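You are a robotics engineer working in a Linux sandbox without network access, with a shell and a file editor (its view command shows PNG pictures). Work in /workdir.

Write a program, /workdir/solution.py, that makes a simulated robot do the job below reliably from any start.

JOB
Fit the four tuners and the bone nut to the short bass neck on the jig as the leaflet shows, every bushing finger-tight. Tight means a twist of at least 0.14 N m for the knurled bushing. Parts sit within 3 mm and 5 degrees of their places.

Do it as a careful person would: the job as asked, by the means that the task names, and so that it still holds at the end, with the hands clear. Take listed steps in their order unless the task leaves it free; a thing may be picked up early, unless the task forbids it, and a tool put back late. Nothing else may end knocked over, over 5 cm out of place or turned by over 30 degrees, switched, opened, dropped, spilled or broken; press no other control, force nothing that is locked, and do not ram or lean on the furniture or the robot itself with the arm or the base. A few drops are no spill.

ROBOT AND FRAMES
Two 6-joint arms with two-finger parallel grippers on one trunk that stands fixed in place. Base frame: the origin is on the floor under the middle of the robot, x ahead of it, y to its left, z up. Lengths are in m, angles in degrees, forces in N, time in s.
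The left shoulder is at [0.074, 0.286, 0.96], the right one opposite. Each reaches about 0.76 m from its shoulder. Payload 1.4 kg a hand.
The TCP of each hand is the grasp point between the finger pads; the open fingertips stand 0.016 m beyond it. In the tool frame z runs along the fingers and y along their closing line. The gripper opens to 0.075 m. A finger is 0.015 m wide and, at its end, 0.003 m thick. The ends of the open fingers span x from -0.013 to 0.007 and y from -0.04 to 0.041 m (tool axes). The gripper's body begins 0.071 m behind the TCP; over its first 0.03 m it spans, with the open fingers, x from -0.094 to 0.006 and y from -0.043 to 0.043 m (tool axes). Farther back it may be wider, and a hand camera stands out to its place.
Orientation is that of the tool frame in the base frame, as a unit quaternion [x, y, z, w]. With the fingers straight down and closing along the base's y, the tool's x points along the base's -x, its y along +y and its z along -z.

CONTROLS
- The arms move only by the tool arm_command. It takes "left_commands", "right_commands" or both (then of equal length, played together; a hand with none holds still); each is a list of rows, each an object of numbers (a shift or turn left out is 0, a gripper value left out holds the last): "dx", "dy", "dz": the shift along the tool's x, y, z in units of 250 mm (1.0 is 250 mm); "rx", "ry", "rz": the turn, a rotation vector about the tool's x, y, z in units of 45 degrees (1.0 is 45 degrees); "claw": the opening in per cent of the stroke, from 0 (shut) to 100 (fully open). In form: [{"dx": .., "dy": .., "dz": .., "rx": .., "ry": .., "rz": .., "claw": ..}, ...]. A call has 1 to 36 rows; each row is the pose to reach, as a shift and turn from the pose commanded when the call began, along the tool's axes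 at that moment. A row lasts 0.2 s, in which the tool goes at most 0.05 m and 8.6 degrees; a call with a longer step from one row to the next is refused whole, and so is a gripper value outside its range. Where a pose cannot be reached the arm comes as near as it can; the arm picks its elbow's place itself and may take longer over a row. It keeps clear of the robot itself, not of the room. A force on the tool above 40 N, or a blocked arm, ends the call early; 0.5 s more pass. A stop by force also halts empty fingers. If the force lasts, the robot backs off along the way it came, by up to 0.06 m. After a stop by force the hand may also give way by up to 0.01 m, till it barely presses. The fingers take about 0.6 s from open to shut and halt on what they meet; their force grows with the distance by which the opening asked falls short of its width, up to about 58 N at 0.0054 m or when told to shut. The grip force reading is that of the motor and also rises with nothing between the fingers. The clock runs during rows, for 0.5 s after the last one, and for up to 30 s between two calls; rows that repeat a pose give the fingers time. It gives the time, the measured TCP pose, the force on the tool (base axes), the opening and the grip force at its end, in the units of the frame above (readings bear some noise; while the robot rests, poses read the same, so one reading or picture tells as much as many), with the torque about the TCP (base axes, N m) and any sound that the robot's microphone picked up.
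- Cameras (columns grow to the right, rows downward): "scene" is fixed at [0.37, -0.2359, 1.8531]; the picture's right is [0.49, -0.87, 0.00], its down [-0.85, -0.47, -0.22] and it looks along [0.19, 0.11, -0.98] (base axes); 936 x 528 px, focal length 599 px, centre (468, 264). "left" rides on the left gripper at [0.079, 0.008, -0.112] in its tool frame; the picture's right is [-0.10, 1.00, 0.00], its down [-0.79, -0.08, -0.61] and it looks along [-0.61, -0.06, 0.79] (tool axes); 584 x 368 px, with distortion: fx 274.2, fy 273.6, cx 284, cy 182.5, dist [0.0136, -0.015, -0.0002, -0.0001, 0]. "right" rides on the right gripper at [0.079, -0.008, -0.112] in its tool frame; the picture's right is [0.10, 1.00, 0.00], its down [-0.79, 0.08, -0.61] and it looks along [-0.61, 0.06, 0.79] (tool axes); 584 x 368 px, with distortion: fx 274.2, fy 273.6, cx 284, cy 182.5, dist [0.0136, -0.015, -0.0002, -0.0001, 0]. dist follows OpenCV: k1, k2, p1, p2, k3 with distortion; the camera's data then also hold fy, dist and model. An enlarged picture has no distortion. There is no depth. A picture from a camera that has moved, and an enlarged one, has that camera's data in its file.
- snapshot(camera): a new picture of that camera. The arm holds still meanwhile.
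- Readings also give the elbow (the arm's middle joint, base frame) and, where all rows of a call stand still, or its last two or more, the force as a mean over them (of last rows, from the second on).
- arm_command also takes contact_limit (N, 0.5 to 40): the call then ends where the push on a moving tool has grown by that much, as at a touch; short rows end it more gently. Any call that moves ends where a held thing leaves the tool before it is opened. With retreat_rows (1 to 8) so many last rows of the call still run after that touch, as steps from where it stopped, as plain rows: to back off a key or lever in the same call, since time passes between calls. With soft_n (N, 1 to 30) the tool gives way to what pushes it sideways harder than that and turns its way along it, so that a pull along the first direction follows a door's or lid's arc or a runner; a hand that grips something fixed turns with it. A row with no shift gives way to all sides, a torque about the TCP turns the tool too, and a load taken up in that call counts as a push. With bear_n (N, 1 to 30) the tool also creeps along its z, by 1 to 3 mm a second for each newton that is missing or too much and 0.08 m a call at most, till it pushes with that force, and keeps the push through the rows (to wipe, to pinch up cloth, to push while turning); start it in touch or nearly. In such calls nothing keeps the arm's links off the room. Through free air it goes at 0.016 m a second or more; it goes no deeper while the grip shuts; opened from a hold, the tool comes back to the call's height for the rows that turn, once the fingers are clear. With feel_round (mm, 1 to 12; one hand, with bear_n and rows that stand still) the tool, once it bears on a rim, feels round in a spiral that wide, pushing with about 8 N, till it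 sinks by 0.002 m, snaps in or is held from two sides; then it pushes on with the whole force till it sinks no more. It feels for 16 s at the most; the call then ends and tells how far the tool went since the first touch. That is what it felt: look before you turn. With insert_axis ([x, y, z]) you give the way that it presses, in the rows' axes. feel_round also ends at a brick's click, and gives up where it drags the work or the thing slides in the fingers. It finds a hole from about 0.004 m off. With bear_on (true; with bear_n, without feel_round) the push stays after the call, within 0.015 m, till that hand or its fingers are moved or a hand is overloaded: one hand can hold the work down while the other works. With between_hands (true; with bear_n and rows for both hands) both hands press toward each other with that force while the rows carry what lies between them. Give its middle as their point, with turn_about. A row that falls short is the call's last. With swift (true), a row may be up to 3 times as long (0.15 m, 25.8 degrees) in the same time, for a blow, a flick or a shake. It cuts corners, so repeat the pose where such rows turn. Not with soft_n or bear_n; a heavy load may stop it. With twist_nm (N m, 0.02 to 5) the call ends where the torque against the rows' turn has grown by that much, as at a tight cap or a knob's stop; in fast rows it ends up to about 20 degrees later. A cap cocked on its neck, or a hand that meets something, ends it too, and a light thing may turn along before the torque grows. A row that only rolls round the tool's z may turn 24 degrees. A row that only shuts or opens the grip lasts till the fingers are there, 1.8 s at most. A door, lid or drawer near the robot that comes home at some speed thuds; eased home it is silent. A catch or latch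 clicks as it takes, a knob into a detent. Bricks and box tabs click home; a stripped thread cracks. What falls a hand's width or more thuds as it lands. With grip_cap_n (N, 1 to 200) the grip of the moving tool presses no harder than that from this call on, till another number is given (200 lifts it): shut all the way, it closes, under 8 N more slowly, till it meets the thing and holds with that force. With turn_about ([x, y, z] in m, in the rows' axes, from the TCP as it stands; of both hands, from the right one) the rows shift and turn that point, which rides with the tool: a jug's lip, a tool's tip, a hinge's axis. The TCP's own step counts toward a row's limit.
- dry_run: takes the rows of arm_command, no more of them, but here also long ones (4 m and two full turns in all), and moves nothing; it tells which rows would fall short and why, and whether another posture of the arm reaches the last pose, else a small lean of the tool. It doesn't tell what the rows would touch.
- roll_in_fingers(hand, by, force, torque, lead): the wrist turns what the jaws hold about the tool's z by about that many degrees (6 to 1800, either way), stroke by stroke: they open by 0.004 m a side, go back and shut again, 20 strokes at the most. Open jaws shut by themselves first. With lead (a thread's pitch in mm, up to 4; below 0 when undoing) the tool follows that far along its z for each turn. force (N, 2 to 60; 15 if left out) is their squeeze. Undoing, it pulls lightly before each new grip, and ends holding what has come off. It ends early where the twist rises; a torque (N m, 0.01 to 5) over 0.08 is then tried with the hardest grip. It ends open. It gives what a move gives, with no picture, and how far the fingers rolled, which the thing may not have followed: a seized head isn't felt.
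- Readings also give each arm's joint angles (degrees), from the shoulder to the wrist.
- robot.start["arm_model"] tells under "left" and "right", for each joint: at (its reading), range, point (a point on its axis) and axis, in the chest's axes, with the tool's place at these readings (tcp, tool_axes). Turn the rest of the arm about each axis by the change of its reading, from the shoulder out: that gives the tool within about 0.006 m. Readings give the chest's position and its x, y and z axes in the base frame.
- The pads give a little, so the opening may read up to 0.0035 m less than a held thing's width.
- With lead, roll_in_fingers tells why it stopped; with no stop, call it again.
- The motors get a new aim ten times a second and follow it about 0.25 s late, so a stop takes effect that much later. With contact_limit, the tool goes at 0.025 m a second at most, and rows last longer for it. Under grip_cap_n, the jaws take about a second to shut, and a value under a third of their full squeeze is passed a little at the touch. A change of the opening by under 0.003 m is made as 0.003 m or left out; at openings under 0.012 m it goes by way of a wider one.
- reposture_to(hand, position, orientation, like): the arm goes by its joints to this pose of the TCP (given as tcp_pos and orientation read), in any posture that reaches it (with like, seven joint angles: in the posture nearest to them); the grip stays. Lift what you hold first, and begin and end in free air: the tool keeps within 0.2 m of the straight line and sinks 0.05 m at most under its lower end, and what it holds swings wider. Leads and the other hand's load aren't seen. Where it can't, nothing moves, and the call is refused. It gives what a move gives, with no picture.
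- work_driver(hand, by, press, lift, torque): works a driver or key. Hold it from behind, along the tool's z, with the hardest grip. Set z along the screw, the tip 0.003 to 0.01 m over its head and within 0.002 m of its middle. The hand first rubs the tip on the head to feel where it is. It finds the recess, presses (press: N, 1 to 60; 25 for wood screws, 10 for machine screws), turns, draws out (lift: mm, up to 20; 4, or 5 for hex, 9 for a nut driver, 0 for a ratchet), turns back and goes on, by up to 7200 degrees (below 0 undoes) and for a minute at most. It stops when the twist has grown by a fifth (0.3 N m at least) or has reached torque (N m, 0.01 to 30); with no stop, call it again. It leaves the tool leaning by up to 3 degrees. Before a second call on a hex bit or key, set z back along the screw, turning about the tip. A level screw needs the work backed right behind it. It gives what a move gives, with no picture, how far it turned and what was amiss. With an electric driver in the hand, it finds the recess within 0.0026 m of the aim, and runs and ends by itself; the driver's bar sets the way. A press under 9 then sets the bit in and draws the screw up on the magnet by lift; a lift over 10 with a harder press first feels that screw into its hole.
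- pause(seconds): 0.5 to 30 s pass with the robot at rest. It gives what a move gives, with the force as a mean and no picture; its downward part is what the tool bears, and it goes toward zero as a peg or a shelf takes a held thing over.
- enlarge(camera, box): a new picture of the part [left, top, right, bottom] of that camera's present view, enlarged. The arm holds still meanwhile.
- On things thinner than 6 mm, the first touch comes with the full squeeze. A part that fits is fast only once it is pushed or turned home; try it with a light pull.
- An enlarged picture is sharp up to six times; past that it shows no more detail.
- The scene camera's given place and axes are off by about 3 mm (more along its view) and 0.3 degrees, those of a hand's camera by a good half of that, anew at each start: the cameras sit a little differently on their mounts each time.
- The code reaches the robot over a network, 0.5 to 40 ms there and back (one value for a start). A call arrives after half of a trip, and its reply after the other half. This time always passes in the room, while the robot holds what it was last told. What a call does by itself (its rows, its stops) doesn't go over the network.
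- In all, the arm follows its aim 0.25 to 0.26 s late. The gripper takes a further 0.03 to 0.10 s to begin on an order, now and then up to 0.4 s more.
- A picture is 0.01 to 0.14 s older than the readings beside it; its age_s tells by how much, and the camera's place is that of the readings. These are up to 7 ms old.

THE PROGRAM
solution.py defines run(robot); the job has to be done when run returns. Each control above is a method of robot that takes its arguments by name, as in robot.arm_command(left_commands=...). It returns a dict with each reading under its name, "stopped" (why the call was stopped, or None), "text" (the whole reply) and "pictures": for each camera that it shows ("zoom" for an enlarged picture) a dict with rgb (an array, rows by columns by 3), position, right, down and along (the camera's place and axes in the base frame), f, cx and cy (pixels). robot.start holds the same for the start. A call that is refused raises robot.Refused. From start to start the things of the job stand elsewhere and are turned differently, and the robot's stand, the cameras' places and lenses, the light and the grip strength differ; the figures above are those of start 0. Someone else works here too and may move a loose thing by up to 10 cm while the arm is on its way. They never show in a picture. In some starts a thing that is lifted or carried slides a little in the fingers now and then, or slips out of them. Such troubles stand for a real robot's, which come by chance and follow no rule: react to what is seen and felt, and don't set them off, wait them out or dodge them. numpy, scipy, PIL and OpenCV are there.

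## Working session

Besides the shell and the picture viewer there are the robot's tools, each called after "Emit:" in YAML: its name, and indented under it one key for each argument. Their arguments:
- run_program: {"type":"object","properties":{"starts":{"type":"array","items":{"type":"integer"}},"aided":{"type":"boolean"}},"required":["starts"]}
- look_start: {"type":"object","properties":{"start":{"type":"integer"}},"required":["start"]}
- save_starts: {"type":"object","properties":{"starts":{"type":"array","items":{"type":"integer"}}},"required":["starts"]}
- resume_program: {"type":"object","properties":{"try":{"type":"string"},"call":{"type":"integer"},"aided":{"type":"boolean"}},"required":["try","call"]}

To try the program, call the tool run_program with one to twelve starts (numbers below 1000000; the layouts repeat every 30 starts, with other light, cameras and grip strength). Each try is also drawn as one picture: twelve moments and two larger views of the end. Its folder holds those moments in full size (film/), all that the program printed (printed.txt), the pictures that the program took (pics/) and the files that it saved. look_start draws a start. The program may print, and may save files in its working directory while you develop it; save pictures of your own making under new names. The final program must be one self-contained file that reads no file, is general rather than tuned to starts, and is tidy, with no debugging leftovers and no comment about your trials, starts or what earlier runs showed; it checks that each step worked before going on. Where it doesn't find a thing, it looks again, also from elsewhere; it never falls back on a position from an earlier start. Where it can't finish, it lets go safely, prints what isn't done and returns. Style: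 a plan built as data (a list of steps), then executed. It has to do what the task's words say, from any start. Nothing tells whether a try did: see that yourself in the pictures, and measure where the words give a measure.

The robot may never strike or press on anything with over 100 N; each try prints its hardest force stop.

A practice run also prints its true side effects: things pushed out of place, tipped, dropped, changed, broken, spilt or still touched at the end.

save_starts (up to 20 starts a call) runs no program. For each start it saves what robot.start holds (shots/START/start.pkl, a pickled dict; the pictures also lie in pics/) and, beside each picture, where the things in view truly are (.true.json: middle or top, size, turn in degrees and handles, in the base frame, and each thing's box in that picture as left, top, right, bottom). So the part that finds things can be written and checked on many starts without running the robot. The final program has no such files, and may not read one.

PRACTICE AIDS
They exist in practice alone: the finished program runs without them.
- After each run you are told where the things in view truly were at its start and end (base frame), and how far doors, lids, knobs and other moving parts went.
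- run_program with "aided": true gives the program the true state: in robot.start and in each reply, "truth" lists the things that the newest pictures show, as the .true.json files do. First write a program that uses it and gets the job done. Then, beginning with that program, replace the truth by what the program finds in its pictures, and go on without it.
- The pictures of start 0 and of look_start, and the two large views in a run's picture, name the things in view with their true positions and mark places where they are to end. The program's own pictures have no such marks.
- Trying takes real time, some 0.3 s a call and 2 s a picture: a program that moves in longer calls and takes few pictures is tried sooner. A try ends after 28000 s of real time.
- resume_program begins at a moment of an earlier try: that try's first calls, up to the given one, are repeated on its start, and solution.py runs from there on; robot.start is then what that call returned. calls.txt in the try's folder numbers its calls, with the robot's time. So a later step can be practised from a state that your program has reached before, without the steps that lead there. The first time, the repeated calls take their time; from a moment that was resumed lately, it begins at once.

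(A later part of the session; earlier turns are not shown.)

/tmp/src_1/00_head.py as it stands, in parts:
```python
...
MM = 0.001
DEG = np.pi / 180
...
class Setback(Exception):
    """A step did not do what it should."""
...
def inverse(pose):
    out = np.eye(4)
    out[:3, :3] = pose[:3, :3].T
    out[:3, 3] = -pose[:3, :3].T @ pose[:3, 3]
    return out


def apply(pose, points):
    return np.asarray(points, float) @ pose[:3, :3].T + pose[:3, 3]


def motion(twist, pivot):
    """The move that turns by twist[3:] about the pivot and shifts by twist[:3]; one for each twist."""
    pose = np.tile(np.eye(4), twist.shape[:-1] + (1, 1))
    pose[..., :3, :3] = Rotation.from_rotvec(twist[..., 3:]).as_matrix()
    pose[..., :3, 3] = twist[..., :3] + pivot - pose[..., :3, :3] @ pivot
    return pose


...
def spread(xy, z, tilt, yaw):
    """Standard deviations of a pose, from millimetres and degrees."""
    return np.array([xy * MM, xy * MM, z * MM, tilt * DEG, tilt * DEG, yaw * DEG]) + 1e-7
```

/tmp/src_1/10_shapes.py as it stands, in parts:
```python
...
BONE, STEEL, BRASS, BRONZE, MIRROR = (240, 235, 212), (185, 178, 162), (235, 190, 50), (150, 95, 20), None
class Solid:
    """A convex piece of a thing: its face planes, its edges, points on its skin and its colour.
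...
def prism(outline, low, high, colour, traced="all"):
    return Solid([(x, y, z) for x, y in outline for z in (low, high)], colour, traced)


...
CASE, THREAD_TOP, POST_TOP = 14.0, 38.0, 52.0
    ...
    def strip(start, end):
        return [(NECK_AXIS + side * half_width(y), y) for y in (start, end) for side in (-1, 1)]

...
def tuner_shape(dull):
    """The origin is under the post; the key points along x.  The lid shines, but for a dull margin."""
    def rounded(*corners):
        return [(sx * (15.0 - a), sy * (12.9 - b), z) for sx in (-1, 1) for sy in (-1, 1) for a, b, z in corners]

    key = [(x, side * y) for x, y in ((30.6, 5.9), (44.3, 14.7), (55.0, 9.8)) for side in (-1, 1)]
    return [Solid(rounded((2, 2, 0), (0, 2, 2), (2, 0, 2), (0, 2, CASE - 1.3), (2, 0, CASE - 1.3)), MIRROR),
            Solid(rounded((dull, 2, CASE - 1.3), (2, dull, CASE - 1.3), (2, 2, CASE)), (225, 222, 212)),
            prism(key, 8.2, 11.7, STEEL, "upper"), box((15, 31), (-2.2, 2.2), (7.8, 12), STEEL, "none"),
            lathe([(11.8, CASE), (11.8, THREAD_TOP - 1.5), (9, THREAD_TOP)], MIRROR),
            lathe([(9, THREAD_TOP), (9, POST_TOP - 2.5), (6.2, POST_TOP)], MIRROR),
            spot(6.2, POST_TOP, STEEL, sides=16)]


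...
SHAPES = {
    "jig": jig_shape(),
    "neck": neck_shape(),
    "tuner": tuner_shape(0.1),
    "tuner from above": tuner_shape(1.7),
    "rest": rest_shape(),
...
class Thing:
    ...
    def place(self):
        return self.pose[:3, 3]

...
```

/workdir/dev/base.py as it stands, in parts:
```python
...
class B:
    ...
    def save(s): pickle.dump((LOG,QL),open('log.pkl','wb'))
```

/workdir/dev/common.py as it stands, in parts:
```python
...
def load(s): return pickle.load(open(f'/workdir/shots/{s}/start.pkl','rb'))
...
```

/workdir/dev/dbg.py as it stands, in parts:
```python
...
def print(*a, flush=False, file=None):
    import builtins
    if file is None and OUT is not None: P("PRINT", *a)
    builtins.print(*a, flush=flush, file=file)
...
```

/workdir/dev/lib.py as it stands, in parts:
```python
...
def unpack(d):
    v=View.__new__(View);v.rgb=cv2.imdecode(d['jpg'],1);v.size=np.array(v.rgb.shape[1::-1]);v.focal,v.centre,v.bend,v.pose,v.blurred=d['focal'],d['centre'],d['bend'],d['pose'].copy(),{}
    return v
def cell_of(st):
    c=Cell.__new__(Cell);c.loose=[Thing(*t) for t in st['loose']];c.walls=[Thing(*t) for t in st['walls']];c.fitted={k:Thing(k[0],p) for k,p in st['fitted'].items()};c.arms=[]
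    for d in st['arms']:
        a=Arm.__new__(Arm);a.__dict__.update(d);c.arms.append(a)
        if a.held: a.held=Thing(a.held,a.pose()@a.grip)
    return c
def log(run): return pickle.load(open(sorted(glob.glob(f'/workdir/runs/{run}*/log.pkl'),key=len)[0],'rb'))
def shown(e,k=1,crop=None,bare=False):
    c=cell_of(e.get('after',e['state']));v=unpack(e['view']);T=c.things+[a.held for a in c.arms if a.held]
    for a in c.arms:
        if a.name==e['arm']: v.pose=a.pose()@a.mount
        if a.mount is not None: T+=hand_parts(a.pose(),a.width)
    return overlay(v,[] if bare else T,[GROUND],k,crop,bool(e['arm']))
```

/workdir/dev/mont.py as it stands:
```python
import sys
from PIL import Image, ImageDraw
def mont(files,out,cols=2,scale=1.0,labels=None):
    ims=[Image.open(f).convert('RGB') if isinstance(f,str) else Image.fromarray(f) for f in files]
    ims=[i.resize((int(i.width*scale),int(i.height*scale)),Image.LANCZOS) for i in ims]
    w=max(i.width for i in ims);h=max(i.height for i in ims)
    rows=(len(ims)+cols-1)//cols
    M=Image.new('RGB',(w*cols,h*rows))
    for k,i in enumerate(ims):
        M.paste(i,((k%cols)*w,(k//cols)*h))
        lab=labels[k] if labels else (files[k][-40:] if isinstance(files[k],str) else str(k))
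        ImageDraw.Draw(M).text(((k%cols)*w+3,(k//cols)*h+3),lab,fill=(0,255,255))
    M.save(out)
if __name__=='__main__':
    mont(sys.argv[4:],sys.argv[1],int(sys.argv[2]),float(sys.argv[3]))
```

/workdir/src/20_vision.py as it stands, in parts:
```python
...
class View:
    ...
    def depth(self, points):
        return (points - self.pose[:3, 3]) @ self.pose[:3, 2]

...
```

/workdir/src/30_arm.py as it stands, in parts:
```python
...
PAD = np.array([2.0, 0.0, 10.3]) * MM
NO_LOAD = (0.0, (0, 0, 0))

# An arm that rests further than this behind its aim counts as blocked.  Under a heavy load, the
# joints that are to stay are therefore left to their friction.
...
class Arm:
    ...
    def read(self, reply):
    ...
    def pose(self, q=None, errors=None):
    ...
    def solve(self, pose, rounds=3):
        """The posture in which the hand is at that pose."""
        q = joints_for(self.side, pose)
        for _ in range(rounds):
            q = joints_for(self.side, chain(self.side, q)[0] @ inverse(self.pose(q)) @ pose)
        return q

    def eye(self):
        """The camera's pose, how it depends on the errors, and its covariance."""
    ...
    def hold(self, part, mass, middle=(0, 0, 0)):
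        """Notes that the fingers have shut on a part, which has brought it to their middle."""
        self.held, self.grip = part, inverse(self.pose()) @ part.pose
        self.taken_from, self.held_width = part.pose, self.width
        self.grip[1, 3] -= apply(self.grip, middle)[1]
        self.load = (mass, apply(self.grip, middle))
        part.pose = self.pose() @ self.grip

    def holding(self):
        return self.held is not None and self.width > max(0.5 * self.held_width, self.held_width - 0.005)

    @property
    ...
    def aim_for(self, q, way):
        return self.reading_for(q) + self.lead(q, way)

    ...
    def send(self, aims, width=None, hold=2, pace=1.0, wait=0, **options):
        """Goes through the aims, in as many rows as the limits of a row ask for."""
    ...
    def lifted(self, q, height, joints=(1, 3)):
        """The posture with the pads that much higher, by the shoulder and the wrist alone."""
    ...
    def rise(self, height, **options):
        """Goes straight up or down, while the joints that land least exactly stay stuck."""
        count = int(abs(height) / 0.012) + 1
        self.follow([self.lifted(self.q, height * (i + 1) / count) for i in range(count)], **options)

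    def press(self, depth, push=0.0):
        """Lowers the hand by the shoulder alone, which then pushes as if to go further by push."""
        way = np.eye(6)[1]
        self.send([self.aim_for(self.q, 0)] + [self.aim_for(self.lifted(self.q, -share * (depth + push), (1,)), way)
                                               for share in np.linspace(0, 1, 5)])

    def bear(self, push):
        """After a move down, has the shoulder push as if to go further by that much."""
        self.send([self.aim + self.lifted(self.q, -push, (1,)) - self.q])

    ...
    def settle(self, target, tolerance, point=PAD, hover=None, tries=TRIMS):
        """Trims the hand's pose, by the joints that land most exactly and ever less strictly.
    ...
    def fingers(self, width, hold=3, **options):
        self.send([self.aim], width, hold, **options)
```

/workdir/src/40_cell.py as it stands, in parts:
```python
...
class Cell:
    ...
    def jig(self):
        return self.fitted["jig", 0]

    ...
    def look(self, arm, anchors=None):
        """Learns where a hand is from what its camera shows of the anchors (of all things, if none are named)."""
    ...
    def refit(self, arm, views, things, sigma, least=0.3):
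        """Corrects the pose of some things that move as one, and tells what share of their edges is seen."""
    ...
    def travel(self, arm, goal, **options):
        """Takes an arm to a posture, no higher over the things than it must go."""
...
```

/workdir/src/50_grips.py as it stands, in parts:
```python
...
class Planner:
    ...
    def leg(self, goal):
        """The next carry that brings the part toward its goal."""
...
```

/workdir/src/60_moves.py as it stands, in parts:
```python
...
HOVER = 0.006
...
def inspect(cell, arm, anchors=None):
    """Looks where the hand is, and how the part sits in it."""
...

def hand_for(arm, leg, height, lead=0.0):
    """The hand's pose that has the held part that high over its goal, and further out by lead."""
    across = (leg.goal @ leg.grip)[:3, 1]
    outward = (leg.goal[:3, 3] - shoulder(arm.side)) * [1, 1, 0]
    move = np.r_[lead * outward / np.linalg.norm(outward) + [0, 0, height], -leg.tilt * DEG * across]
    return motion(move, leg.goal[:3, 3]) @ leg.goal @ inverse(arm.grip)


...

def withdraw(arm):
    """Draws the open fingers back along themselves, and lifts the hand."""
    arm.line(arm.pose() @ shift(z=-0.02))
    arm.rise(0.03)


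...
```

View /tmp/a.png

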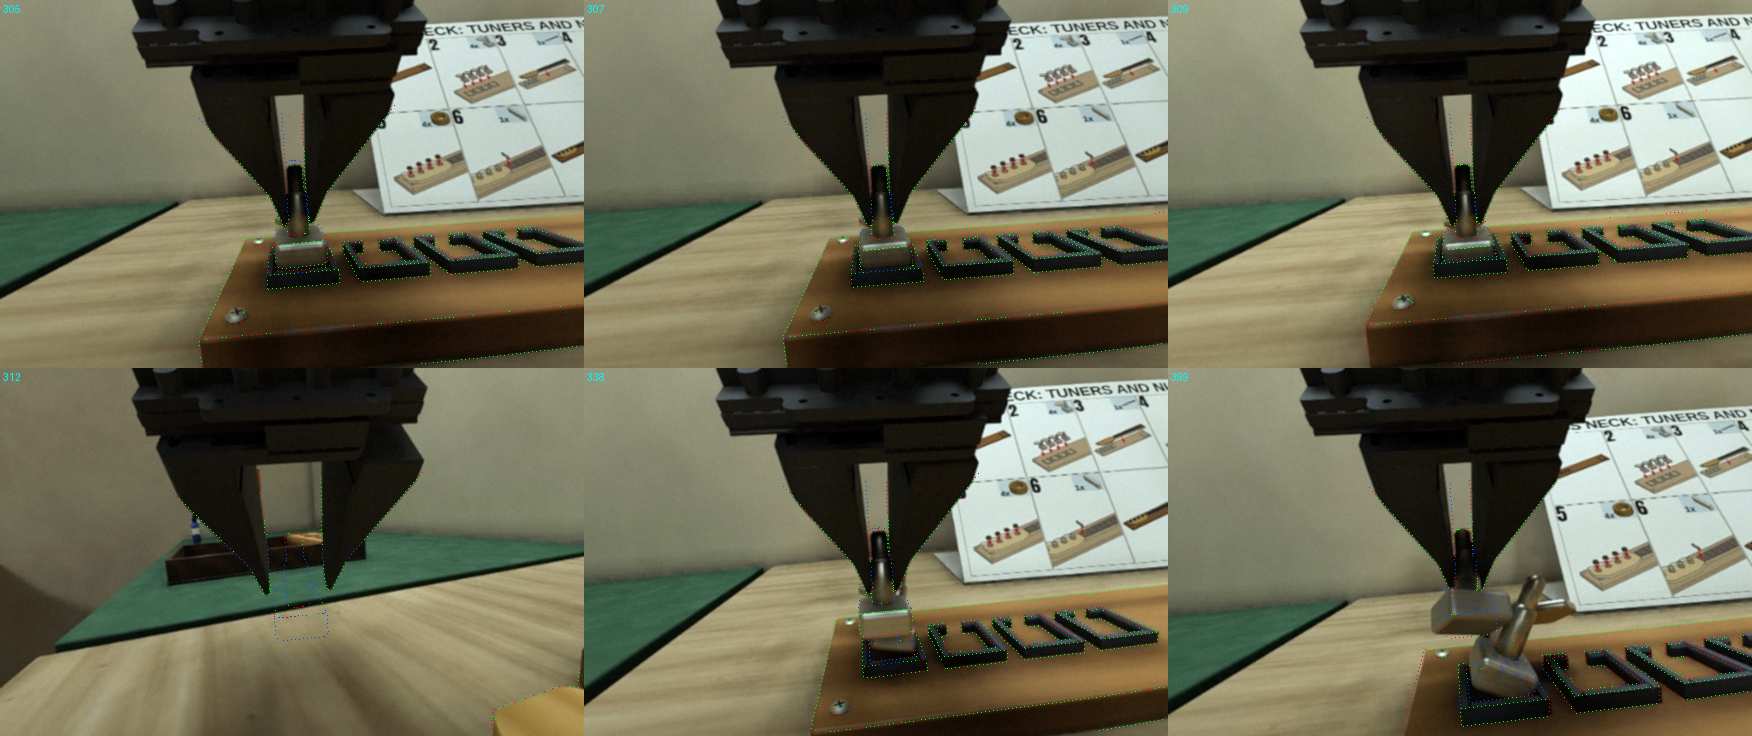

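```bash
cd /workdir; grep -lE "left the tool|slipped" runs/0[23]*/log.txt; grep -hE "thud|sound" runs/0[23]*/log.txt | cut -c1-200 | sort | uniq -c | sort -rn | head; cat > dev/t82.py <<'E'
import glob,re,sys
for r in sorted(sum((glob.glob('/workdir/runs/%s*'%p) for p in sys.argv[1].split(',')),[])):
    for l in open(r+'/log.txt'):
        m=re.search(r'refit (\w+) \[(.*?)\] q (\S+)',l)
        if m:
            v=[float(x) for x in m.group(2).split()]
            if max(map(abs,v[:3]))>3.2 or max(map(abs,v[3:]))>3: print(r[-11:],l.strip()[:150])
E
python dev/t82.py 032,034; grep -B12 -A8 "left the tool" runs/024_start2/log.txt | head -40 | cut -c1-170
```

```text
runs/020_start1/log.txt
runs/022_start1/log.txt
runs/023_start1/log.txt
runs/024_start2/log.txt
runs/024_start3/log.txt
runs/024_start9/log.txt
/032_start0 [243 380s]  refit neck [-3.3 -0.4  0.2 -0.7 -1.6  0.3] q 0.67 n 943 at [-112.6  -42.4   30.1]
/032_start1 [237 336s]  refit neck [-3.3  0.8 -2.8 -0.3  0.7 -0.1] q 0.84 n 918 at [-105.6   89.7   21.8]
032_start12 [248 327s]  refit neck [-4.2  0.4  1.3  0.6 -0.3  0.3] q 0.75 n 778 at [-114.5   -6.8   29.5]
032_start13 [150 226s]  refit neck [ 0.8 -0.6 -9.7 -1.7  0.2 -0.1] q 0.66 n 583 at [ 0.5 -0.2 24.4]
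032_start14 [124 196s]  refit neck [-3.5  1.8  2.5  0.2  1.2  0.1] q 0.82 n 673 at [-96.   33.6  29.3]
032_start14 [145 214s]  refit neck [ 1.3  0.2 -5.5 -1.   0.1 -0.2] q 0.85 n 615 at [ 0.9  0.2 28.5]
/032_start6 [27 54s]  refit tuner [-1.2 -0.6 -0.4 -0.9  1.5 -5. ] q 0.58 n 155 at [-215.8  113.5   22.3]
/032_start7 [144 207s]  refit neck [ 0.6 -0.6 -6.  -1.   0.  -0.1] q 0.67 n 604 at [-0.2  0.1 26. ]
/032_start8 [155 243s]  refit neck [-2.2 -0.1 -5.2 -0.5  1.2 -0.2] q 0.78 n 805 at [-100.2   -0.    23.5]
/034_start1 [166 250s]  refit neck [ 2.6 -0.2 -8.5 -1.6  0.3 -0.5] q 0.77 n 901 at [ 0.5 -0.4 23.3]
034_start10 [134 208s]  refit neck [-3.5 -0.1 -4.  -0.6  0.4 -0. ] q 0.86 n 914 at [-91.7  -7.8  21.7]
034_start10 [159 231s]  refit neck [ 0.8  0.1 -3.7 -0.6  0.1 -0.1] q 0.80 n 776 at [ 1.5  0.2 29.7]
034_start11 [229 326s]  refit neck [-3.3 -0.   0.4  0.2 -0.1 -0.1] q 0.92 n 946 at [-110.9   42.3   32.8]
034_start12 [126 178s]  refit neck [-4.9  1.1  0.9  0.7 -0.6  0.4] q 0.75 n 780 at [-115.4   -5.9   28.6]
/034_start4 [164 240s]  refit neck [-4.1  0.4  1.8  0.5 -0.5  0.3] q 0.82 n 927 at [-74.   30.   30.8]
/034_start4 [170 248s]  refit neck [ 0.1  0.9  3.8 -0.   0.5 -0.1] q 0.76 n 1024 at [ 3.5  2.1 92.1]
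/034_start5 [468 519s]  refit tuner [-1.4  1.2  0.7  3.3  2.3 -2.3] q 0.51 n 94 at [28.  14.1 42. ]
/034_start5 [552 606s]  refit tuner [-0.9  1.8  9.   2.2  3.1 -2.6] q 0.48 n 93 at [ 2.   1.2 44.2]
/034_start5 [733 799s]  refit tuner [-0.8  1.3 14.4 -0.1  2.6 -1.3] q 0.51 n 110 at [10.3  2.6 50.5]
/034_start7 [134 188s]  refit neck [ 1.5 -1.  -7.4 -1.4  0.  -0.3] q 0.68 n 640 at [-1.3 -1.2 28.3]
/034_start7 [185 268s]  refit rest [ 5.1  0.2  0.   0.  -0.  -1. ] q 0.69 n 254 at [-222.2 -276.6   -0. ]
/034_start8 [134 203s]  refit neck [-2.7  0.6 -4.3 -0.5  0.9 -0.1] q 0.78 n 812 at [-103.3    0.8   22.7]
[285 363s]  refit tuner [-0.4 -0.2 -0.5  0.1 -0.4 -0.1] q 0.63 n 143 at [  -0.4 -135.2   17.5]
[285 363s] STEP the neck over the posts
[285 363s] LEG neck left y -300 cant 22 lean -25 roll 2 width 43.6 cost 1.4 cpu 3.3
[287 370s] look l [-0.3 -0.2  1.2  0.1 -0.3  0.1] q 0.75 n 754 cpu 0.3
[287 370s]  refit neck [ 0.2 -0.1 -0.  -0.   0.  -0. ] q 0.72 n 227 at [-113.5   22.    -0. ]
[290 374s]  settle [-2.2  4.7 -3.3  0.3  0.6  0.3] -> [-0.6  0.5 -1.7 -0.6  0.1 -0.1] 2 steps 
[292 376s] look l [-0.6  0.2 -0.8  0.1  0.  -0. ] q 0.77 n 611 cpu 0.2
[295 379s]  settle [-0.3  0.1 -3.3 -0.2  0.3 -0.4] -> [ 0.6 -0.2 -0.1 -0.4  0.6  0.1] 3 steps 
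[296 382s]  fingers 0.0 -> 44.9  58 N
[298 383s] look l [-0.1  0.2 -0.8  0.1  0.  -0. ] q 0.81 n 375 cpu 0.1
[299 383s]  refit neck [-3.9  0.4 -1.2  0.   0.5  0.1] q 0.80 n 1056 at [-113.3   21.9   24.4]
[299 383s]   head [-112.    22.5    0.7   -0.3   -0.2    1. ] w 44.9 F [0.4, -1.1, -5.1] lag [ 0.  -3.1 -1.1 -1.6  0.2 -0.3]
[300 386s]   ! stopped in row 7 (left hand): the held thing left the tool; the commanded pose is now the measured one []
[300 386s]   HALT time_s: 385.7 | left_tcp_pos: [0.5554, 0.0801, 0.8929] | left_orientation: [0.668, 0.656, 0.007, 0.351] | left_ft_force: [-0.4, 0.6, -0.8] | left_mean f
[300 386s] PRINT the neck over the posts: the left arm was stopped: stopped in row 7 (left hand): the held thing left the tool; the commanded pose is now the measured one
[302 388s]  fingers 12.0 -> 12.1  0 N
[314 396s] SURVEY [('washer', 4), ('bushing', 4), ('neck', 1), ('rest', 1), ('nut', 1)]
[314 396s] LEG neck left y -300 cant 22 lean -25 roll 2 width 43.6 cost 1.4 cpu 3.4
[316 411s] look l [-0.8 -1.1  0.1  0.   0.1 -0. ] q 0.76 n 681 cpu 0.2
[316 411s]  refit neck [ 0.3  0.2 -0.  -0.   0.   0. ] q 0.67 n 226 at [-89.9  18.6  -0. ]
[318 413s]  settle [-2.3  1.   0.4 -0.   0.3  0. ] -> [-1.8  0.9  0.1 -0.1  0.2  0.1] 1 steps 
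[320 415s] look l [ 0.8  0.7 -0.   0.  -0.  -0. ] q 0.78 n 542 cpu 0.2
[321 416s]  settle [-2.  -1.8 -3.3 -0.1  0.3 -0.1] -> [-0.7 -0.7 -0.1  0.2 -0.1  0.1] 1 steps 
--
[560 854s] look l [ 0.1 -0.1 -0.  -0.  -0.  -0. ] q 0.74 n 323 cpu 0.2
[561 860s] STROKE f20 long w 19.9 start [ 0.6 -0.   0.2] 1 trim [-2.1 -1.3 -3.3] end [ 0.2 -1.8 -1.7] h 0.9 twist 0.11
[563 866s] look l [ 0.  -0.1  0.   0.  -0.  -0. ] q 0.71 n 330 cpu 0.2
[564 873s] STROKE f20 long w 19.9 start [-2.4 -0.9 -1. ] 1 trim [-3.1 -1.6 -3.7] end [-0.4 -0.9 -1.4] h 0.7 twist 0.11
[566 878s] look l [ 0.1  0.2  0.1 -0.   0.  -0. ] q 0.70 n 332 cpu 0.2
[567 885s] STROKE f20 long w 19.9 start [0.6 0.2 1.4] 1 trim [-2.8 -1.6 -3.1] end [ 0.3 -2.1 -0.5] h 0.3 twist 0.11
[569 891s] look l [ 0.1  0.1 -0.  -0.   0.   0. ] q 0.71 n 331 cpu 0.2
[570 894s] STROKE f200 short w 19.5 start [0.8 0.2 0.8] 1 trim [-2.5 -1.5 -2.8] end [ 0.8 -0.2 -1.4] h -0.0 twist 0.12
[572 897s] look l [ 0.1 -0.1 -0.6  0.   0.   0. ] q 0.74 n 348 cpu 0.3
[574 900s] look l [-0.3  0.1 -0.4  0.   0.  -0. ] q 0.71 n 314 cpu 0.3
[576 904s] look l [ 0.2  0.   0.6 -0.   0.   0. ] q 0.73 n 333 cpu 0.2
[578 907s] look l [-0.2 -0.3 -0.6  0.  -0.  -0. ] q 0.71 n 315 cpu 0.2
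[579 914s]   ! stopped in row 18 (left hand): the held thing left the tool; the commanded pose is now the measured one []
[579 914s]   HALT time_s: 913.5 | left_tcp_pos: [0.6581, 0.3659, 0.8153] | left_orientation: [0.219, 0.866, -0.121, 0.432] | left_ft_force: [0.5, 0.8, -0.4] | left_moment
[579 914s] STROKE f20 long w 14.0 start [0.5 1.5 1.3] 4 trim [-2.7 -0.8 -5.5] end [-4.9  2.5 -6.7] h 0.5 twist None
[581 918s] look l [-0.1  0.2 -0.2 -0.   0.   0. ] q 0.72 n 329 cpu 0.3
```

```bash
cd /workdir/dev; cat > t83.py <<'E'
from lib import *
ims=[]
for run,n in [('034_start5',23),('034_start5',45),('034_start5',307),('034_start5',309),('032_start0',None),('034_start11',None)]:
    L=log(run)
    E=[e for e in L if e['view'] and e['arm'] and (e['n']==n if n else any(a['held']=='tuner' for a in e['state']['arms']))]
    e=E[0 if n else 2]
    for bare in (1,0): ims.append(shown(e,6,[240,60,335,230],bare))
mont(ims,'/tmp/a.png',6)
E
python t83.py; python -c "
from PIL import Image; im=Image.open('/tmp/a.png'); print(im.size); im.resize((im.width*2//3,im.height*2//3),Image.LANCZOS).save('/tmp/a.png')"
```

```text
(3420, 2040)
```

View /tmp/a.png

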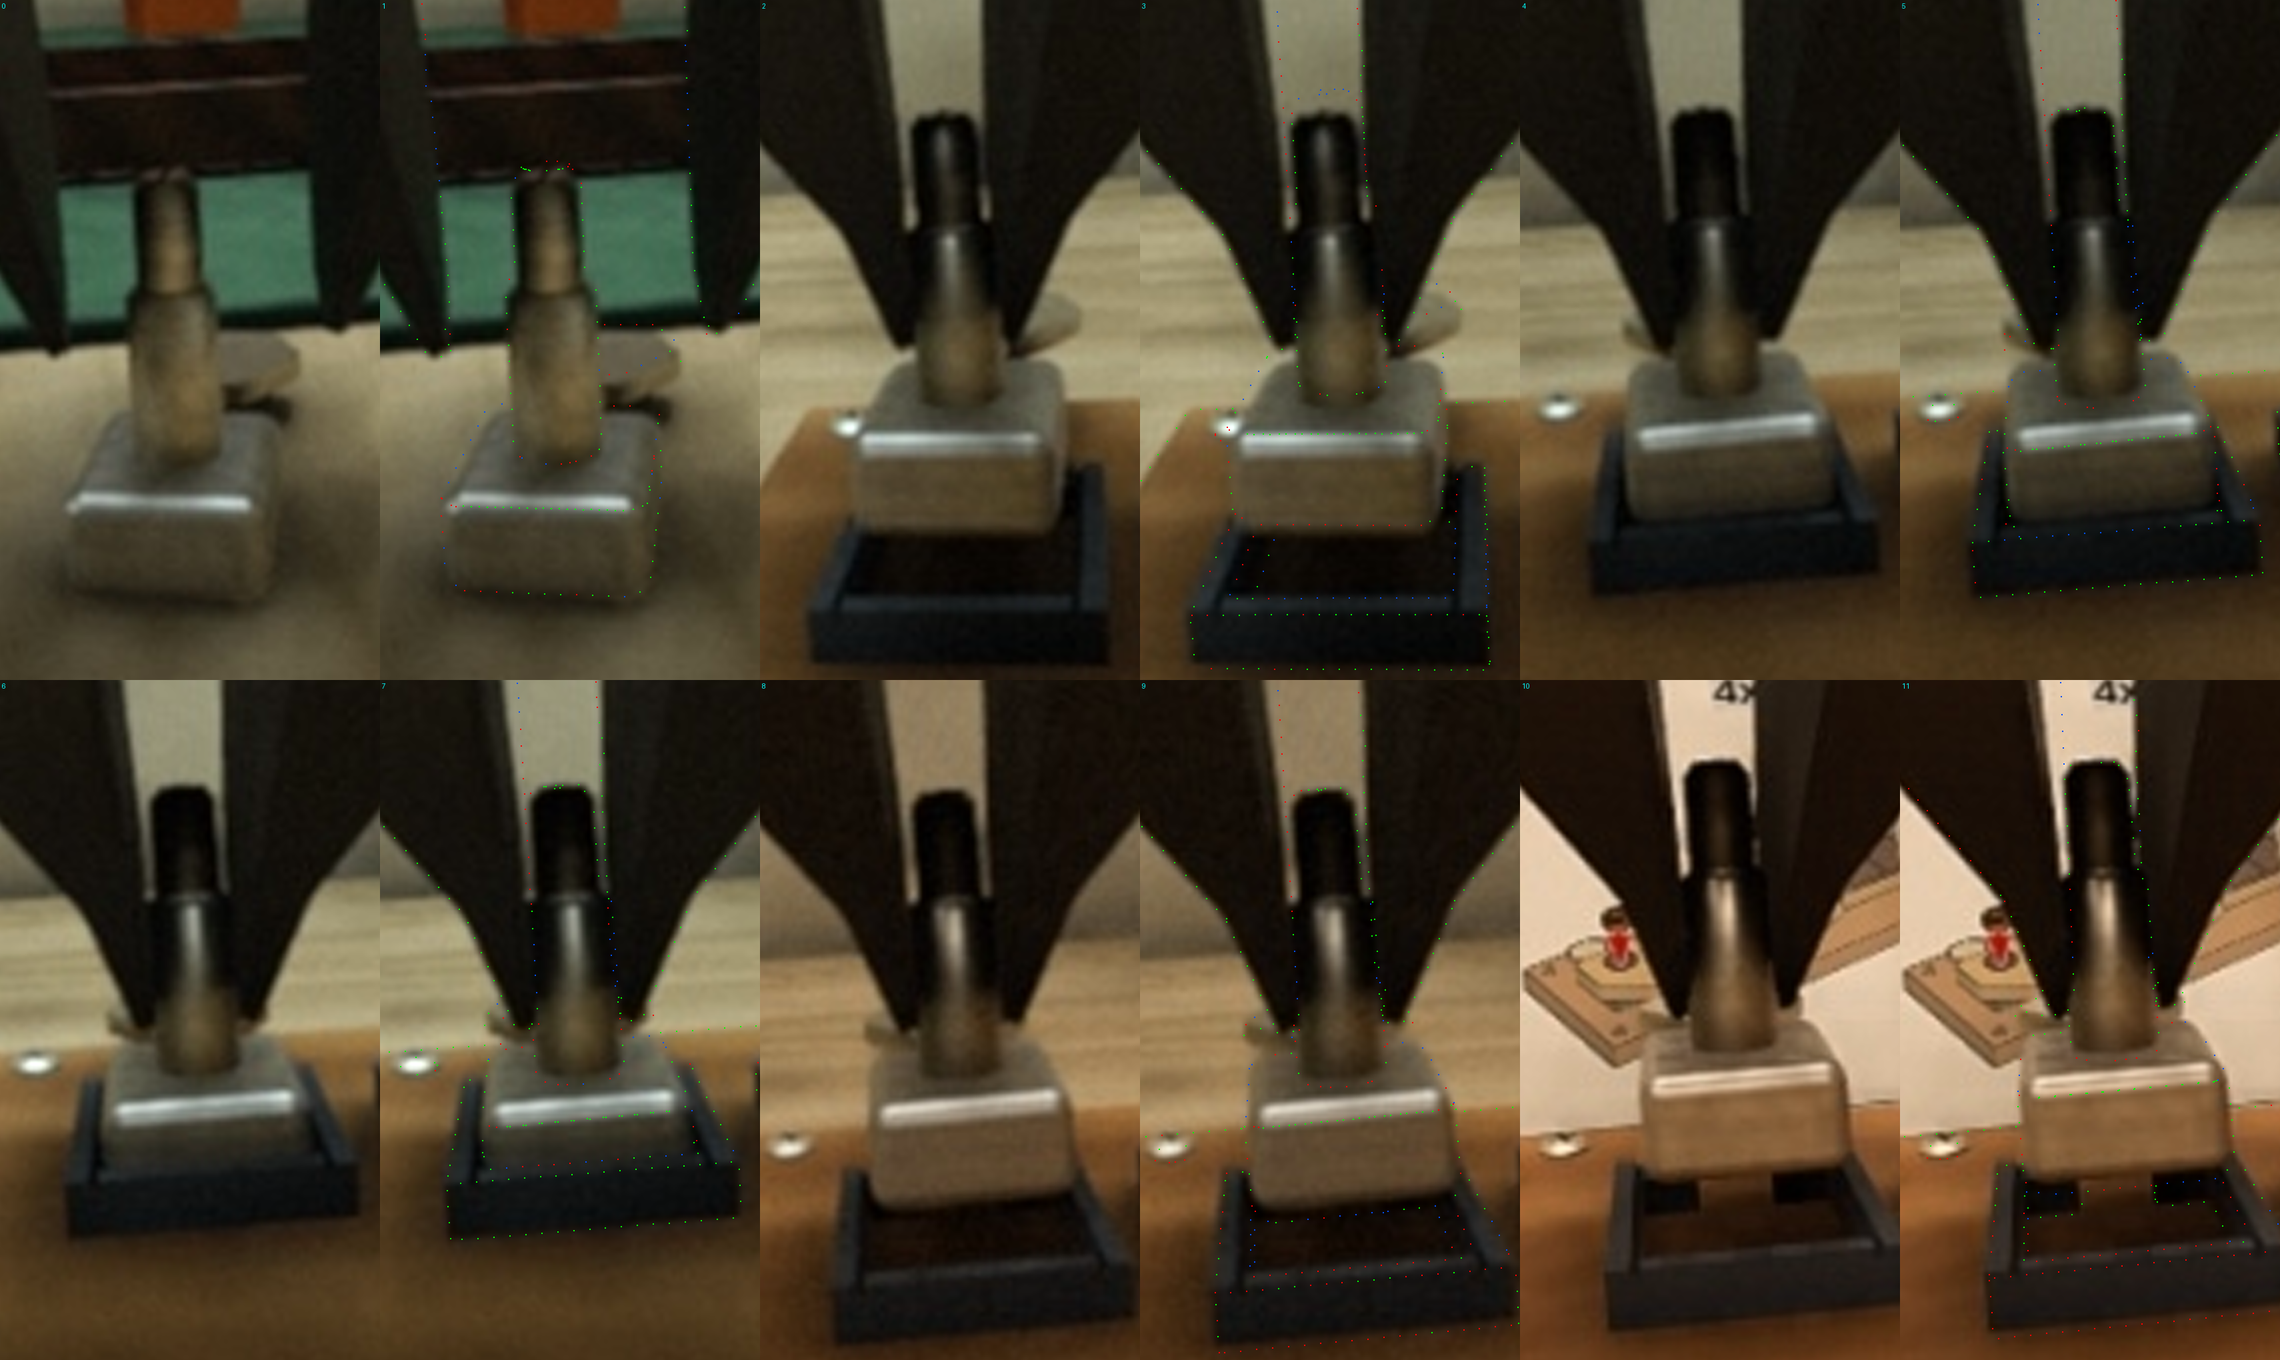

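```bash
cd /workdir/dev; cat > t84.py <<'E'
from lib import *
def rounded(*corners): return [(sx * (15.0 - a), sy * (12.9 - b), z) for sx in (-1, 1) for sy in (-1, 1) for a, b, z in corners]
base=tuner_shape(0.1)
band=Solid(rounded(*[(a,b,z) for a,b in((-0.05,2),(2,-0.05)) for z in (CASE-3.5,CASE-1.3)]),STEEL,"none")
V={'A':base,'B':base+[band],'C':base[:-1]+[band]}
names=sys.argv[2].split(',')
res={k:[] for k in names}
for run in sorted(sum((glob.glob('/workdir/runs/%s*'%p) for p in sys.argv[1].split(',')),[])):
    L=pickle.load(open(run+'/log.pkl','rb'));seqs=[];cur=[]
    for e in L:
        if e['tag']=='look' and any(a['held']=='tuner' and a['name']==e['arm'] for a in e['state']['arms']): cur.append(e)
        elif cur and e['tag']!='zoom': seqs.append(cur);cur=[]
    for seq in seqs:
        seq=[e for e in seq if abs(apply(inverse(e['state']['fitted']['jig',0]),[a for a in cell_of(e['state']).arms if a.held][0].held.place)[0])<0.03]
        if len(seq)<2: continue
        if len(seq)>9: seq=seq[:4]+seq[-1:]
        out=[]
        for k in names:
            SHAPES['tuner']=V[k];grip=None;first=None
            for e in seq:
                c=cell_of(e.get('after',e['state']));a=[a for a in c.arms if a.held][0]
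                if grip is None: grip=[x for x in e['state']['arms'] if x['held']][0]['grip']
                a.grip=grip;a.held.pose=a.pose()@grip;v=unpack(e['view']);v.pose=a.pose()@a.mount
                if e is seq[-1]: p=apply(inverse(c.jig.pose),a.held.place)/MM;break
                q=c.refit(a,[v],[a.held],spread(1,2,2,3));grip=a.grip
            p[1]=(p[1]+22.5)%45-22.5;res[k].append(p);out.append('%s %5.1f %5.1f %5.1f q%.2f'%(k,*p,q))
        print(run[-11:],len(seq),' | '.join(out),flush=True)
for k in names:
    r=np.array(res[k]);r=r[r[:,2]<22];print(k,r.mean(0),r.std(0))
E
python t84.py 034,032_start0,032_start6,032_start12 A,B,C
```

```text
/032_start0 5 A  -3.0   0.4  21.1 q0.58 | B  -3.0   0.3  18.5 q0.50 | C  -3.0   0.3  18.5 q0.50
/032_start0 4 A   0.9  -0.1  19.3 q0.64 | B   1.0  -0.2  18.1 q0.69 | C   1.0  -0.1  18.1 q0.69
/032_start0 6 A   0.9  -0.1  18.6 q0.68 | B   1.2  -0.1  17.6 q0.67 | C   1.2  -0.1  17.6 q0.67
/032_start0 4 A   0.4  -0.0  20.7 q0.67 | B   0.3  -0.1  20.7 q0.68 | C   0.3  -0.0  20.7 q0.68
032_start12 5 A   2.1   1.1  19.8 q0.56 | B   2.3   1.1  18.9 q0.43 | C   2.3   1.1  18.9 q0.43
032_start12 5 A  -1.9  -0.4  24.9 q0.59 | B  -1.9  -0.3  24.9 q0.57 | C  -1.9  -0.3  24.9 q0.57
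032_start12 3 A   0.1   0.4  19.9 q0.61 | B   0.0   0.4  20.0 q0.56 | C   0.0   0.4  20.0 q0.56
032_start12 3 A   1.3  -0.0  20.7 q0.65 | B   1.7  -0.1  20.0 q0.57 | C   1.7  -0.1  20.0 q0.57
032_start12 5 A   1.8  -0.1  20.5 q0.64 | B   2.4  -0.2  19.8 q0.53 | C   2.4  -0.2  19.8 q0.52
/032_start6 5 A  -2.5   0.0  19.6 q0.53 | B  -2.5  -0.0  19.9 q0.52 | C  -2.5  -0.0  19.9 q0.51
/032_start6 7 A  -2.8  -0.2  21.8 q0.62 | B  -1.9  -0.5  19.8 q0.50 | C  -1.9  -0.5  19.8 q0.49
/032_start6 3 A  -1.8  -0.1  18.5 q0.62 | B  -1.8  -0.1  18.5 q0.59 | C  -1.8  -0.1  18.5 q0.59
/032_start6 3 A  -1.6   0.1  20.4 q0.58 | B  -1.7   0.0  20.4 q0.54 | C  -1.7   0.0  20.4 q0.55
/034_start1 3 A  -1.1  -0.1  18.7 q0.64 | B  -1.1  -0.2  18.9 q0.60 | C  -0.9   0.0  18.6 q0.62
/034_start1 3 A  -1.4  -0.0  18.5 q0.76 | B  -1.4   0.0  18.6 q0.73 | C  -1.3   0.0  18.5 q0.77
/034_start1 3 A  -0.7  -0.6  20.3 q0.70 | B  -0.6  -0.6  20.4 q0.70 | C  -0.5  -0.6  20.2 q0.75
/034_start1 3 A  -0.7   0.3  19.5 q0.71 | B  -0.6   0.4  19.6 q0.69 | C  -0.5   0.3  19.4 q0.71
034_start10 3 A   0.4  -0.4  19.7 q0.74 | B   0.4  -0.3  19.5 q0.76 | C   0.2  -0.3  19.7 q0.74
034_start10 8 A  -0.8  -0.3  20.6 q0.84 | B  -0.4  -0.4  20.6 q0.84 | C  -0.1  -0.3  20.3 q0.86
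034_start10 3 A  -0.8   0.1  18.8 q0.78 | B  -0.7   0.1  18.9 q0.78 | C  -0.5   0.1  18.8 q0.81
034_start10 3 A  -0.6   0.3  18.2 q0.84 | B  -0.5   0.3  18.3 q0.83 | C  -0.4   0.3  18.2 q0.84
034_start11 5 A  -2.3   0.1  20.7 q0.60 | B  -2.4  -0.0  18.5 q0.52 | C  -2.4  -0.0  18.5 q0.53
034_start11 8 A  -1.7   0.4  21.0 q0.70 | B  -0.9   0.2  19.2 q0.60 | C  -0.9   0.2  19.2 q0.60
034_start11 5 A  -3.3   0.2  18.3 q0.59 | B  -3.1   0.0  18.3 q0.57 | C  -3.1   0.0  18.3 q0.57
034_start11 4 A   0.2   0.3  19.4 q0.68 | B   0.5   0.2  18.4 q0.73 | C   0.5   0.2  18.4 q0.73
034_start12 5 A   1.1   0.5  17.3 q0.62 | B   1.1   0.5  17.3 q0.57 | C   1.1   0.5  17.3 q0.56
034_start12 3 A  -0.1  -0.0  20.3 q0.59 | B  -0.1   0.0  20.4 q0.58 | C  -0.1   0.0  20.4 q0.58
034_start12 3 A   1.5   0.2  20.8 q0.60 | B   1.8   0.1  20.0 q0.58 | C   1.8   0.1  20.0 q0.58
034_start12 4 A   1.7  -0.1  18.6 q0.65 | B   2.0  -0.1  17.6 q0.52 | C   2.0  -0.1  17.6 q0.52
/034_start4 8 A  -0.9  -0.5  21.1 q0.60 | B  -0.9  -0.5  21.2 q0.59 | C  -1.1  -0.5  21.2 q0.58
/034_start4 8 A  -1.4  -0.2  18.7 q0.66 | B  -1.1  -0.2  18.7 q0.61 | C  -1.1  -0.2  18.6 q0.64
/034_start4 4 A   0.3  -0.4  19.7 q0.66 | B  -0.3  -0.5  20.2 q0.63 | C  -0.0  -0.5  20.0 q0.66
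/034_start4 3 A  -0.7  -0.3  20.7 q0.65 | B  -0.5  -0.4  21.0 q0.62 | C  -0.4  -0.3  20.9 q0.68
/034_start5 5 A   8.6   0.7  27.7 q0.61 | B   9.7   0.8  26.6 q0.61 | C   9.7   0.8  26.6 q0.62
/034_start5 5 A   8.5   1.2  27.3 q0.53 | B   9.3   1.4  25.1 q0.52 | C   9.3   1.4  26.4 q0.49
/034_start5 5 A  -1.6  -0.0  20.6 q0.58 | B  -1.2  -0.2  18.1 q0.48 | C  -1.2  -0.2  18.1 q0.48
/034_start5 5 A  17.8  -1.8  25.9 q0.27 | B  17.9  -2.0  25.4 q0.28 | C  18.0  -2.0  25.4 q0.28
/034_start5 4 A  -0.1   0.6  18.4 q0.50 | B  -0.1   0.6  18.4 q0.51 | C  -0.1   0.6  18.3 q0.50
/034_start5 3 A  -0.3  -0.3  19.8 q0.52 | B  -0.3  -0.3  19.7 q0.50 | C  -0.4  -0.2  19.8 q0.49
/034_start7 3 A  -0.1   0.6  17.8 q0.82 | B  -0.1   0.6  17.8 q0.80 | C  -0.0   0.6  17.8 q0.85
/034_start7 3 A  -0.4   0.3  20.2 q0.82 | B  -0.4   0.3  20.2 q0.80 | C  -0.4   0.3  20.2 q0.81
/034_start7 3 A  -0.1  -0.0  18.0 q0.85 | B  -0.1  -0.1  18.0 q0.83 | C   0.1  -0.0  17.9 q0.86
/034_start7 8 A  -0.2  -1.0  19.8 q0.79 | B  -0.4  -0.8  20.0 q0.78 | C  -0.1  -1.0  19.8 q0.80
/034_start8 4 A  -0.3   0.4  19.4 q0.65 | B  -0.3   0.4  19.4 q0.63 | C  -0.3   0.4  19.4 q0.65
/034_start8 4 A   0.9  -0.0  17.8 q0.68 | B   0.9  -0.1  17.8 q0.69 | C   0.9  -0.0  17.8 q0.69
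/034_start8 3 A  -0.2  -0.2  19.5 q0.60 | B   0.1  -0.2  17.9 q0.56 | C   0.1  -0.2  18.0 q0.55
/034_start8 3 A  -0.1  -0.3  18.0 q0.61 | B   0.0  -0.3  18.5 q0.59 | C   0.0  -0.3  18.5 q0.59
A [-0.42  0.02 19.57] [1.29 0.37 1.09]
B [-0.3  -0.02 19.16] [1.3  0.36 1.03]
C [-0.26 -0.02 19.13] [1.29 0.37 1.02]
```

```bash
cd /workdir; python - <<'E'
def sub(f,a,b,n=1):
    s=open(f).read(); assert s.count(a)==n,(f,a,s.count(a)); open(f,'w').write(s.replace(a,b))
S='src/10_shapes.py'
sub(S,'''            prism(key, 8.2, 11.7, STEEL, "upper"),''','''            Solid(rounded(*[(*inset, CASE - z) for inset in ((-0.05, 2), (2, -0.05)) for z in (1.3, 3.5)]), STEEL, "none"),
            prism(key, 8.2, 11.7, STEEL, "upper"),''')
A='src/30_arm.py'
sub(A,'''        return self.held is not None and self.width > max(0.5 * self.held_width, self.held_width - 0.005)
''','''        return self.held is not None and abs(self.width - self.held_width) < min(0.5 * self.held_width, 0.005)
''')
sub(A,'''        way = np.eye(6)[1]
        self.send([self.aim_for(self.q, 0)] + [self.aim_for(self.lifted(self.q, -share * (depth + push), (1,)), way)
''','''        self.send([self.aim_for(self.q, 0)] + [self.aim_for(self.lifted(self.q, -share * (depth + push), (1,)), DOWN)
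''')
sub(A,"NO_LOAD = (0.0, (0, 0, 0))\n","NO_LOAD = (0.0, (0, 0, 0))\nDOWN = np.eye(6)[1]\n")
M='src/60_moves.py'
s=open(M).read()
a=s.index('def hand_for('); b=s.index('def withdraw(')
s=s[:a]+'''def hand_for(arm, leg, height, ahead=0.0, aside=0.0):
    """The hand's pose that has the held part that high over its goal, and off it ahead of the hand and aside."""
    across = (leg.goal @ leg.grip)[:3, 1]
    move = np.r_[ahead * np.cross(across, (0, 0, 1)) + aside * across + (0, 0, height), -leg.tilt * DEG * across]
    return motion(move, leg.goal[:3, 3]) @ leg.goal @ inverse(arm.grip)


def over_goal(arm, leg):
    return arm.held.place[2] - leg.goal[2, 3]


def line_up(cell, arm, leg, entry, tolerance, offset):
    """Looks and trims till a press will take the held part through its place's entry, that high over the goal."""
    for wider in (1, 1.2, 1.4, 1.6):
        inspect(cell, arm, list(cell.fitted.values()))
        if not arm.settle(hand_for(arm, leg, entry, *offset), wider * tolerance, arm.grip[:3, 3], HOVER):
            return


def has_sunk(cell, arm, leg, height):
    """Whether the held part is less than that high over its goal, at once or under a slightly harder push."""
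    for push in (0, 0.008):
        if push:
            arm.bear(push)
        inspect(cell, arm, list(cell.fitted.values()))
        if over_goal(arm, leg) < height:
            return np.hypot(*(arm.held.place - leg.goal[:3, 3])[:2]) < 0.009
    return False


def insert(cell, arm, leg, entry, depth, tolerance, offsets=GROPING):
    """Carries the held part over its place and presses it in through the entry, by that depth."""
    cell.travel(arm, arm.lifted(arm.solve(hand_for(arm, leg, entry)), 0.024))
    for offset in np.multiply(offsets, MM):
        line_up(cell, arm, leg, entry, tolerance, offset)
        arm.press(over_goal(arm, leg) - entry + depth, 0.004)
        if has_sunk(cell, arm, leg, entry - 0.55 * depth):
            return
        arm.rise(0.008 + max(entry - over_goal(arm, leg), 0))
    raise Setback(f"the {arm.held.kind} does not go into its place")


def let_go(arm, width):
    """Stops pushing, and bearing a load, and opens the fingers."""
    way, arm.load = DOWN * (not arm.laden), NO_LOAD
    arm.send([arm.aim_for(arm.q, way)], hold=1)
    part, arm.held = arm.held, None
    arm.fingers(width * MM)
    return part


def leave_fitted(cell, leg, index, height, sigma):
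    """Lets go of the held part, lifts the hand off it and looks whether it sits in its place."""
    part, anchors = let_go(leg.arm, leg.hold.release), list(cell.fitted.values())
    part.pose = place = place_for(cell, part.kind, index)
    leg.arm.rise(height)
    cell.fitted[part.kind, index] = part
    try:
        seen = cell.refit(leg.arm, [cell.look(leg.arm, anchors)], [part], sigma) > 0.35
    finally:
        del cell.fitted[part.kind, index]


'''+s[b:]
open('/tmp/draft.py','w').write(s)
E
grep -n "leg.goal" src/*.py | head -30
```

```text
src/60_moves.py:73:    across = (leg.goal @ leg.grip)[:3, 1]
src/60_moves.py:74:    outward = (leg.goal[:3, 3] - shoulder(arm.side)) * [1, 1, 0]
src/60_moves.py:76:    return motion(move, leg.goal[:3, 3]) @ leg.goal @ inverse(arm.grip)
src/60_moves.py:80:    return arm.held.place[2] - leg.goal[2, 3]
src/60_moves.py:98:            return np.hypot(*(arm.held.place - leg.goal[:3, 3])[:2]) < 0.006
src/60_moves.py:186:        leg = Planner(cell, part).leg(goal)
src/60_moves.py:188:            leg = Planner(cell, part).leg(goal)
src/60_moves.py:193:        set_down(cell, leg.arm, leg.goal)
src/60_moves.py:204:    leave_fitted(cell, leg, index, leg.goal, 0.04)
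src/65_neck.py:83:            entry = neck_over(leg.goal, OVER_TIPS, leg.tilt, 1.0) @ inverse(arm.grip)
src/70_rings.py:148:        leave_fitted(cell, leg, 0, leg.goal, 0.02)
```

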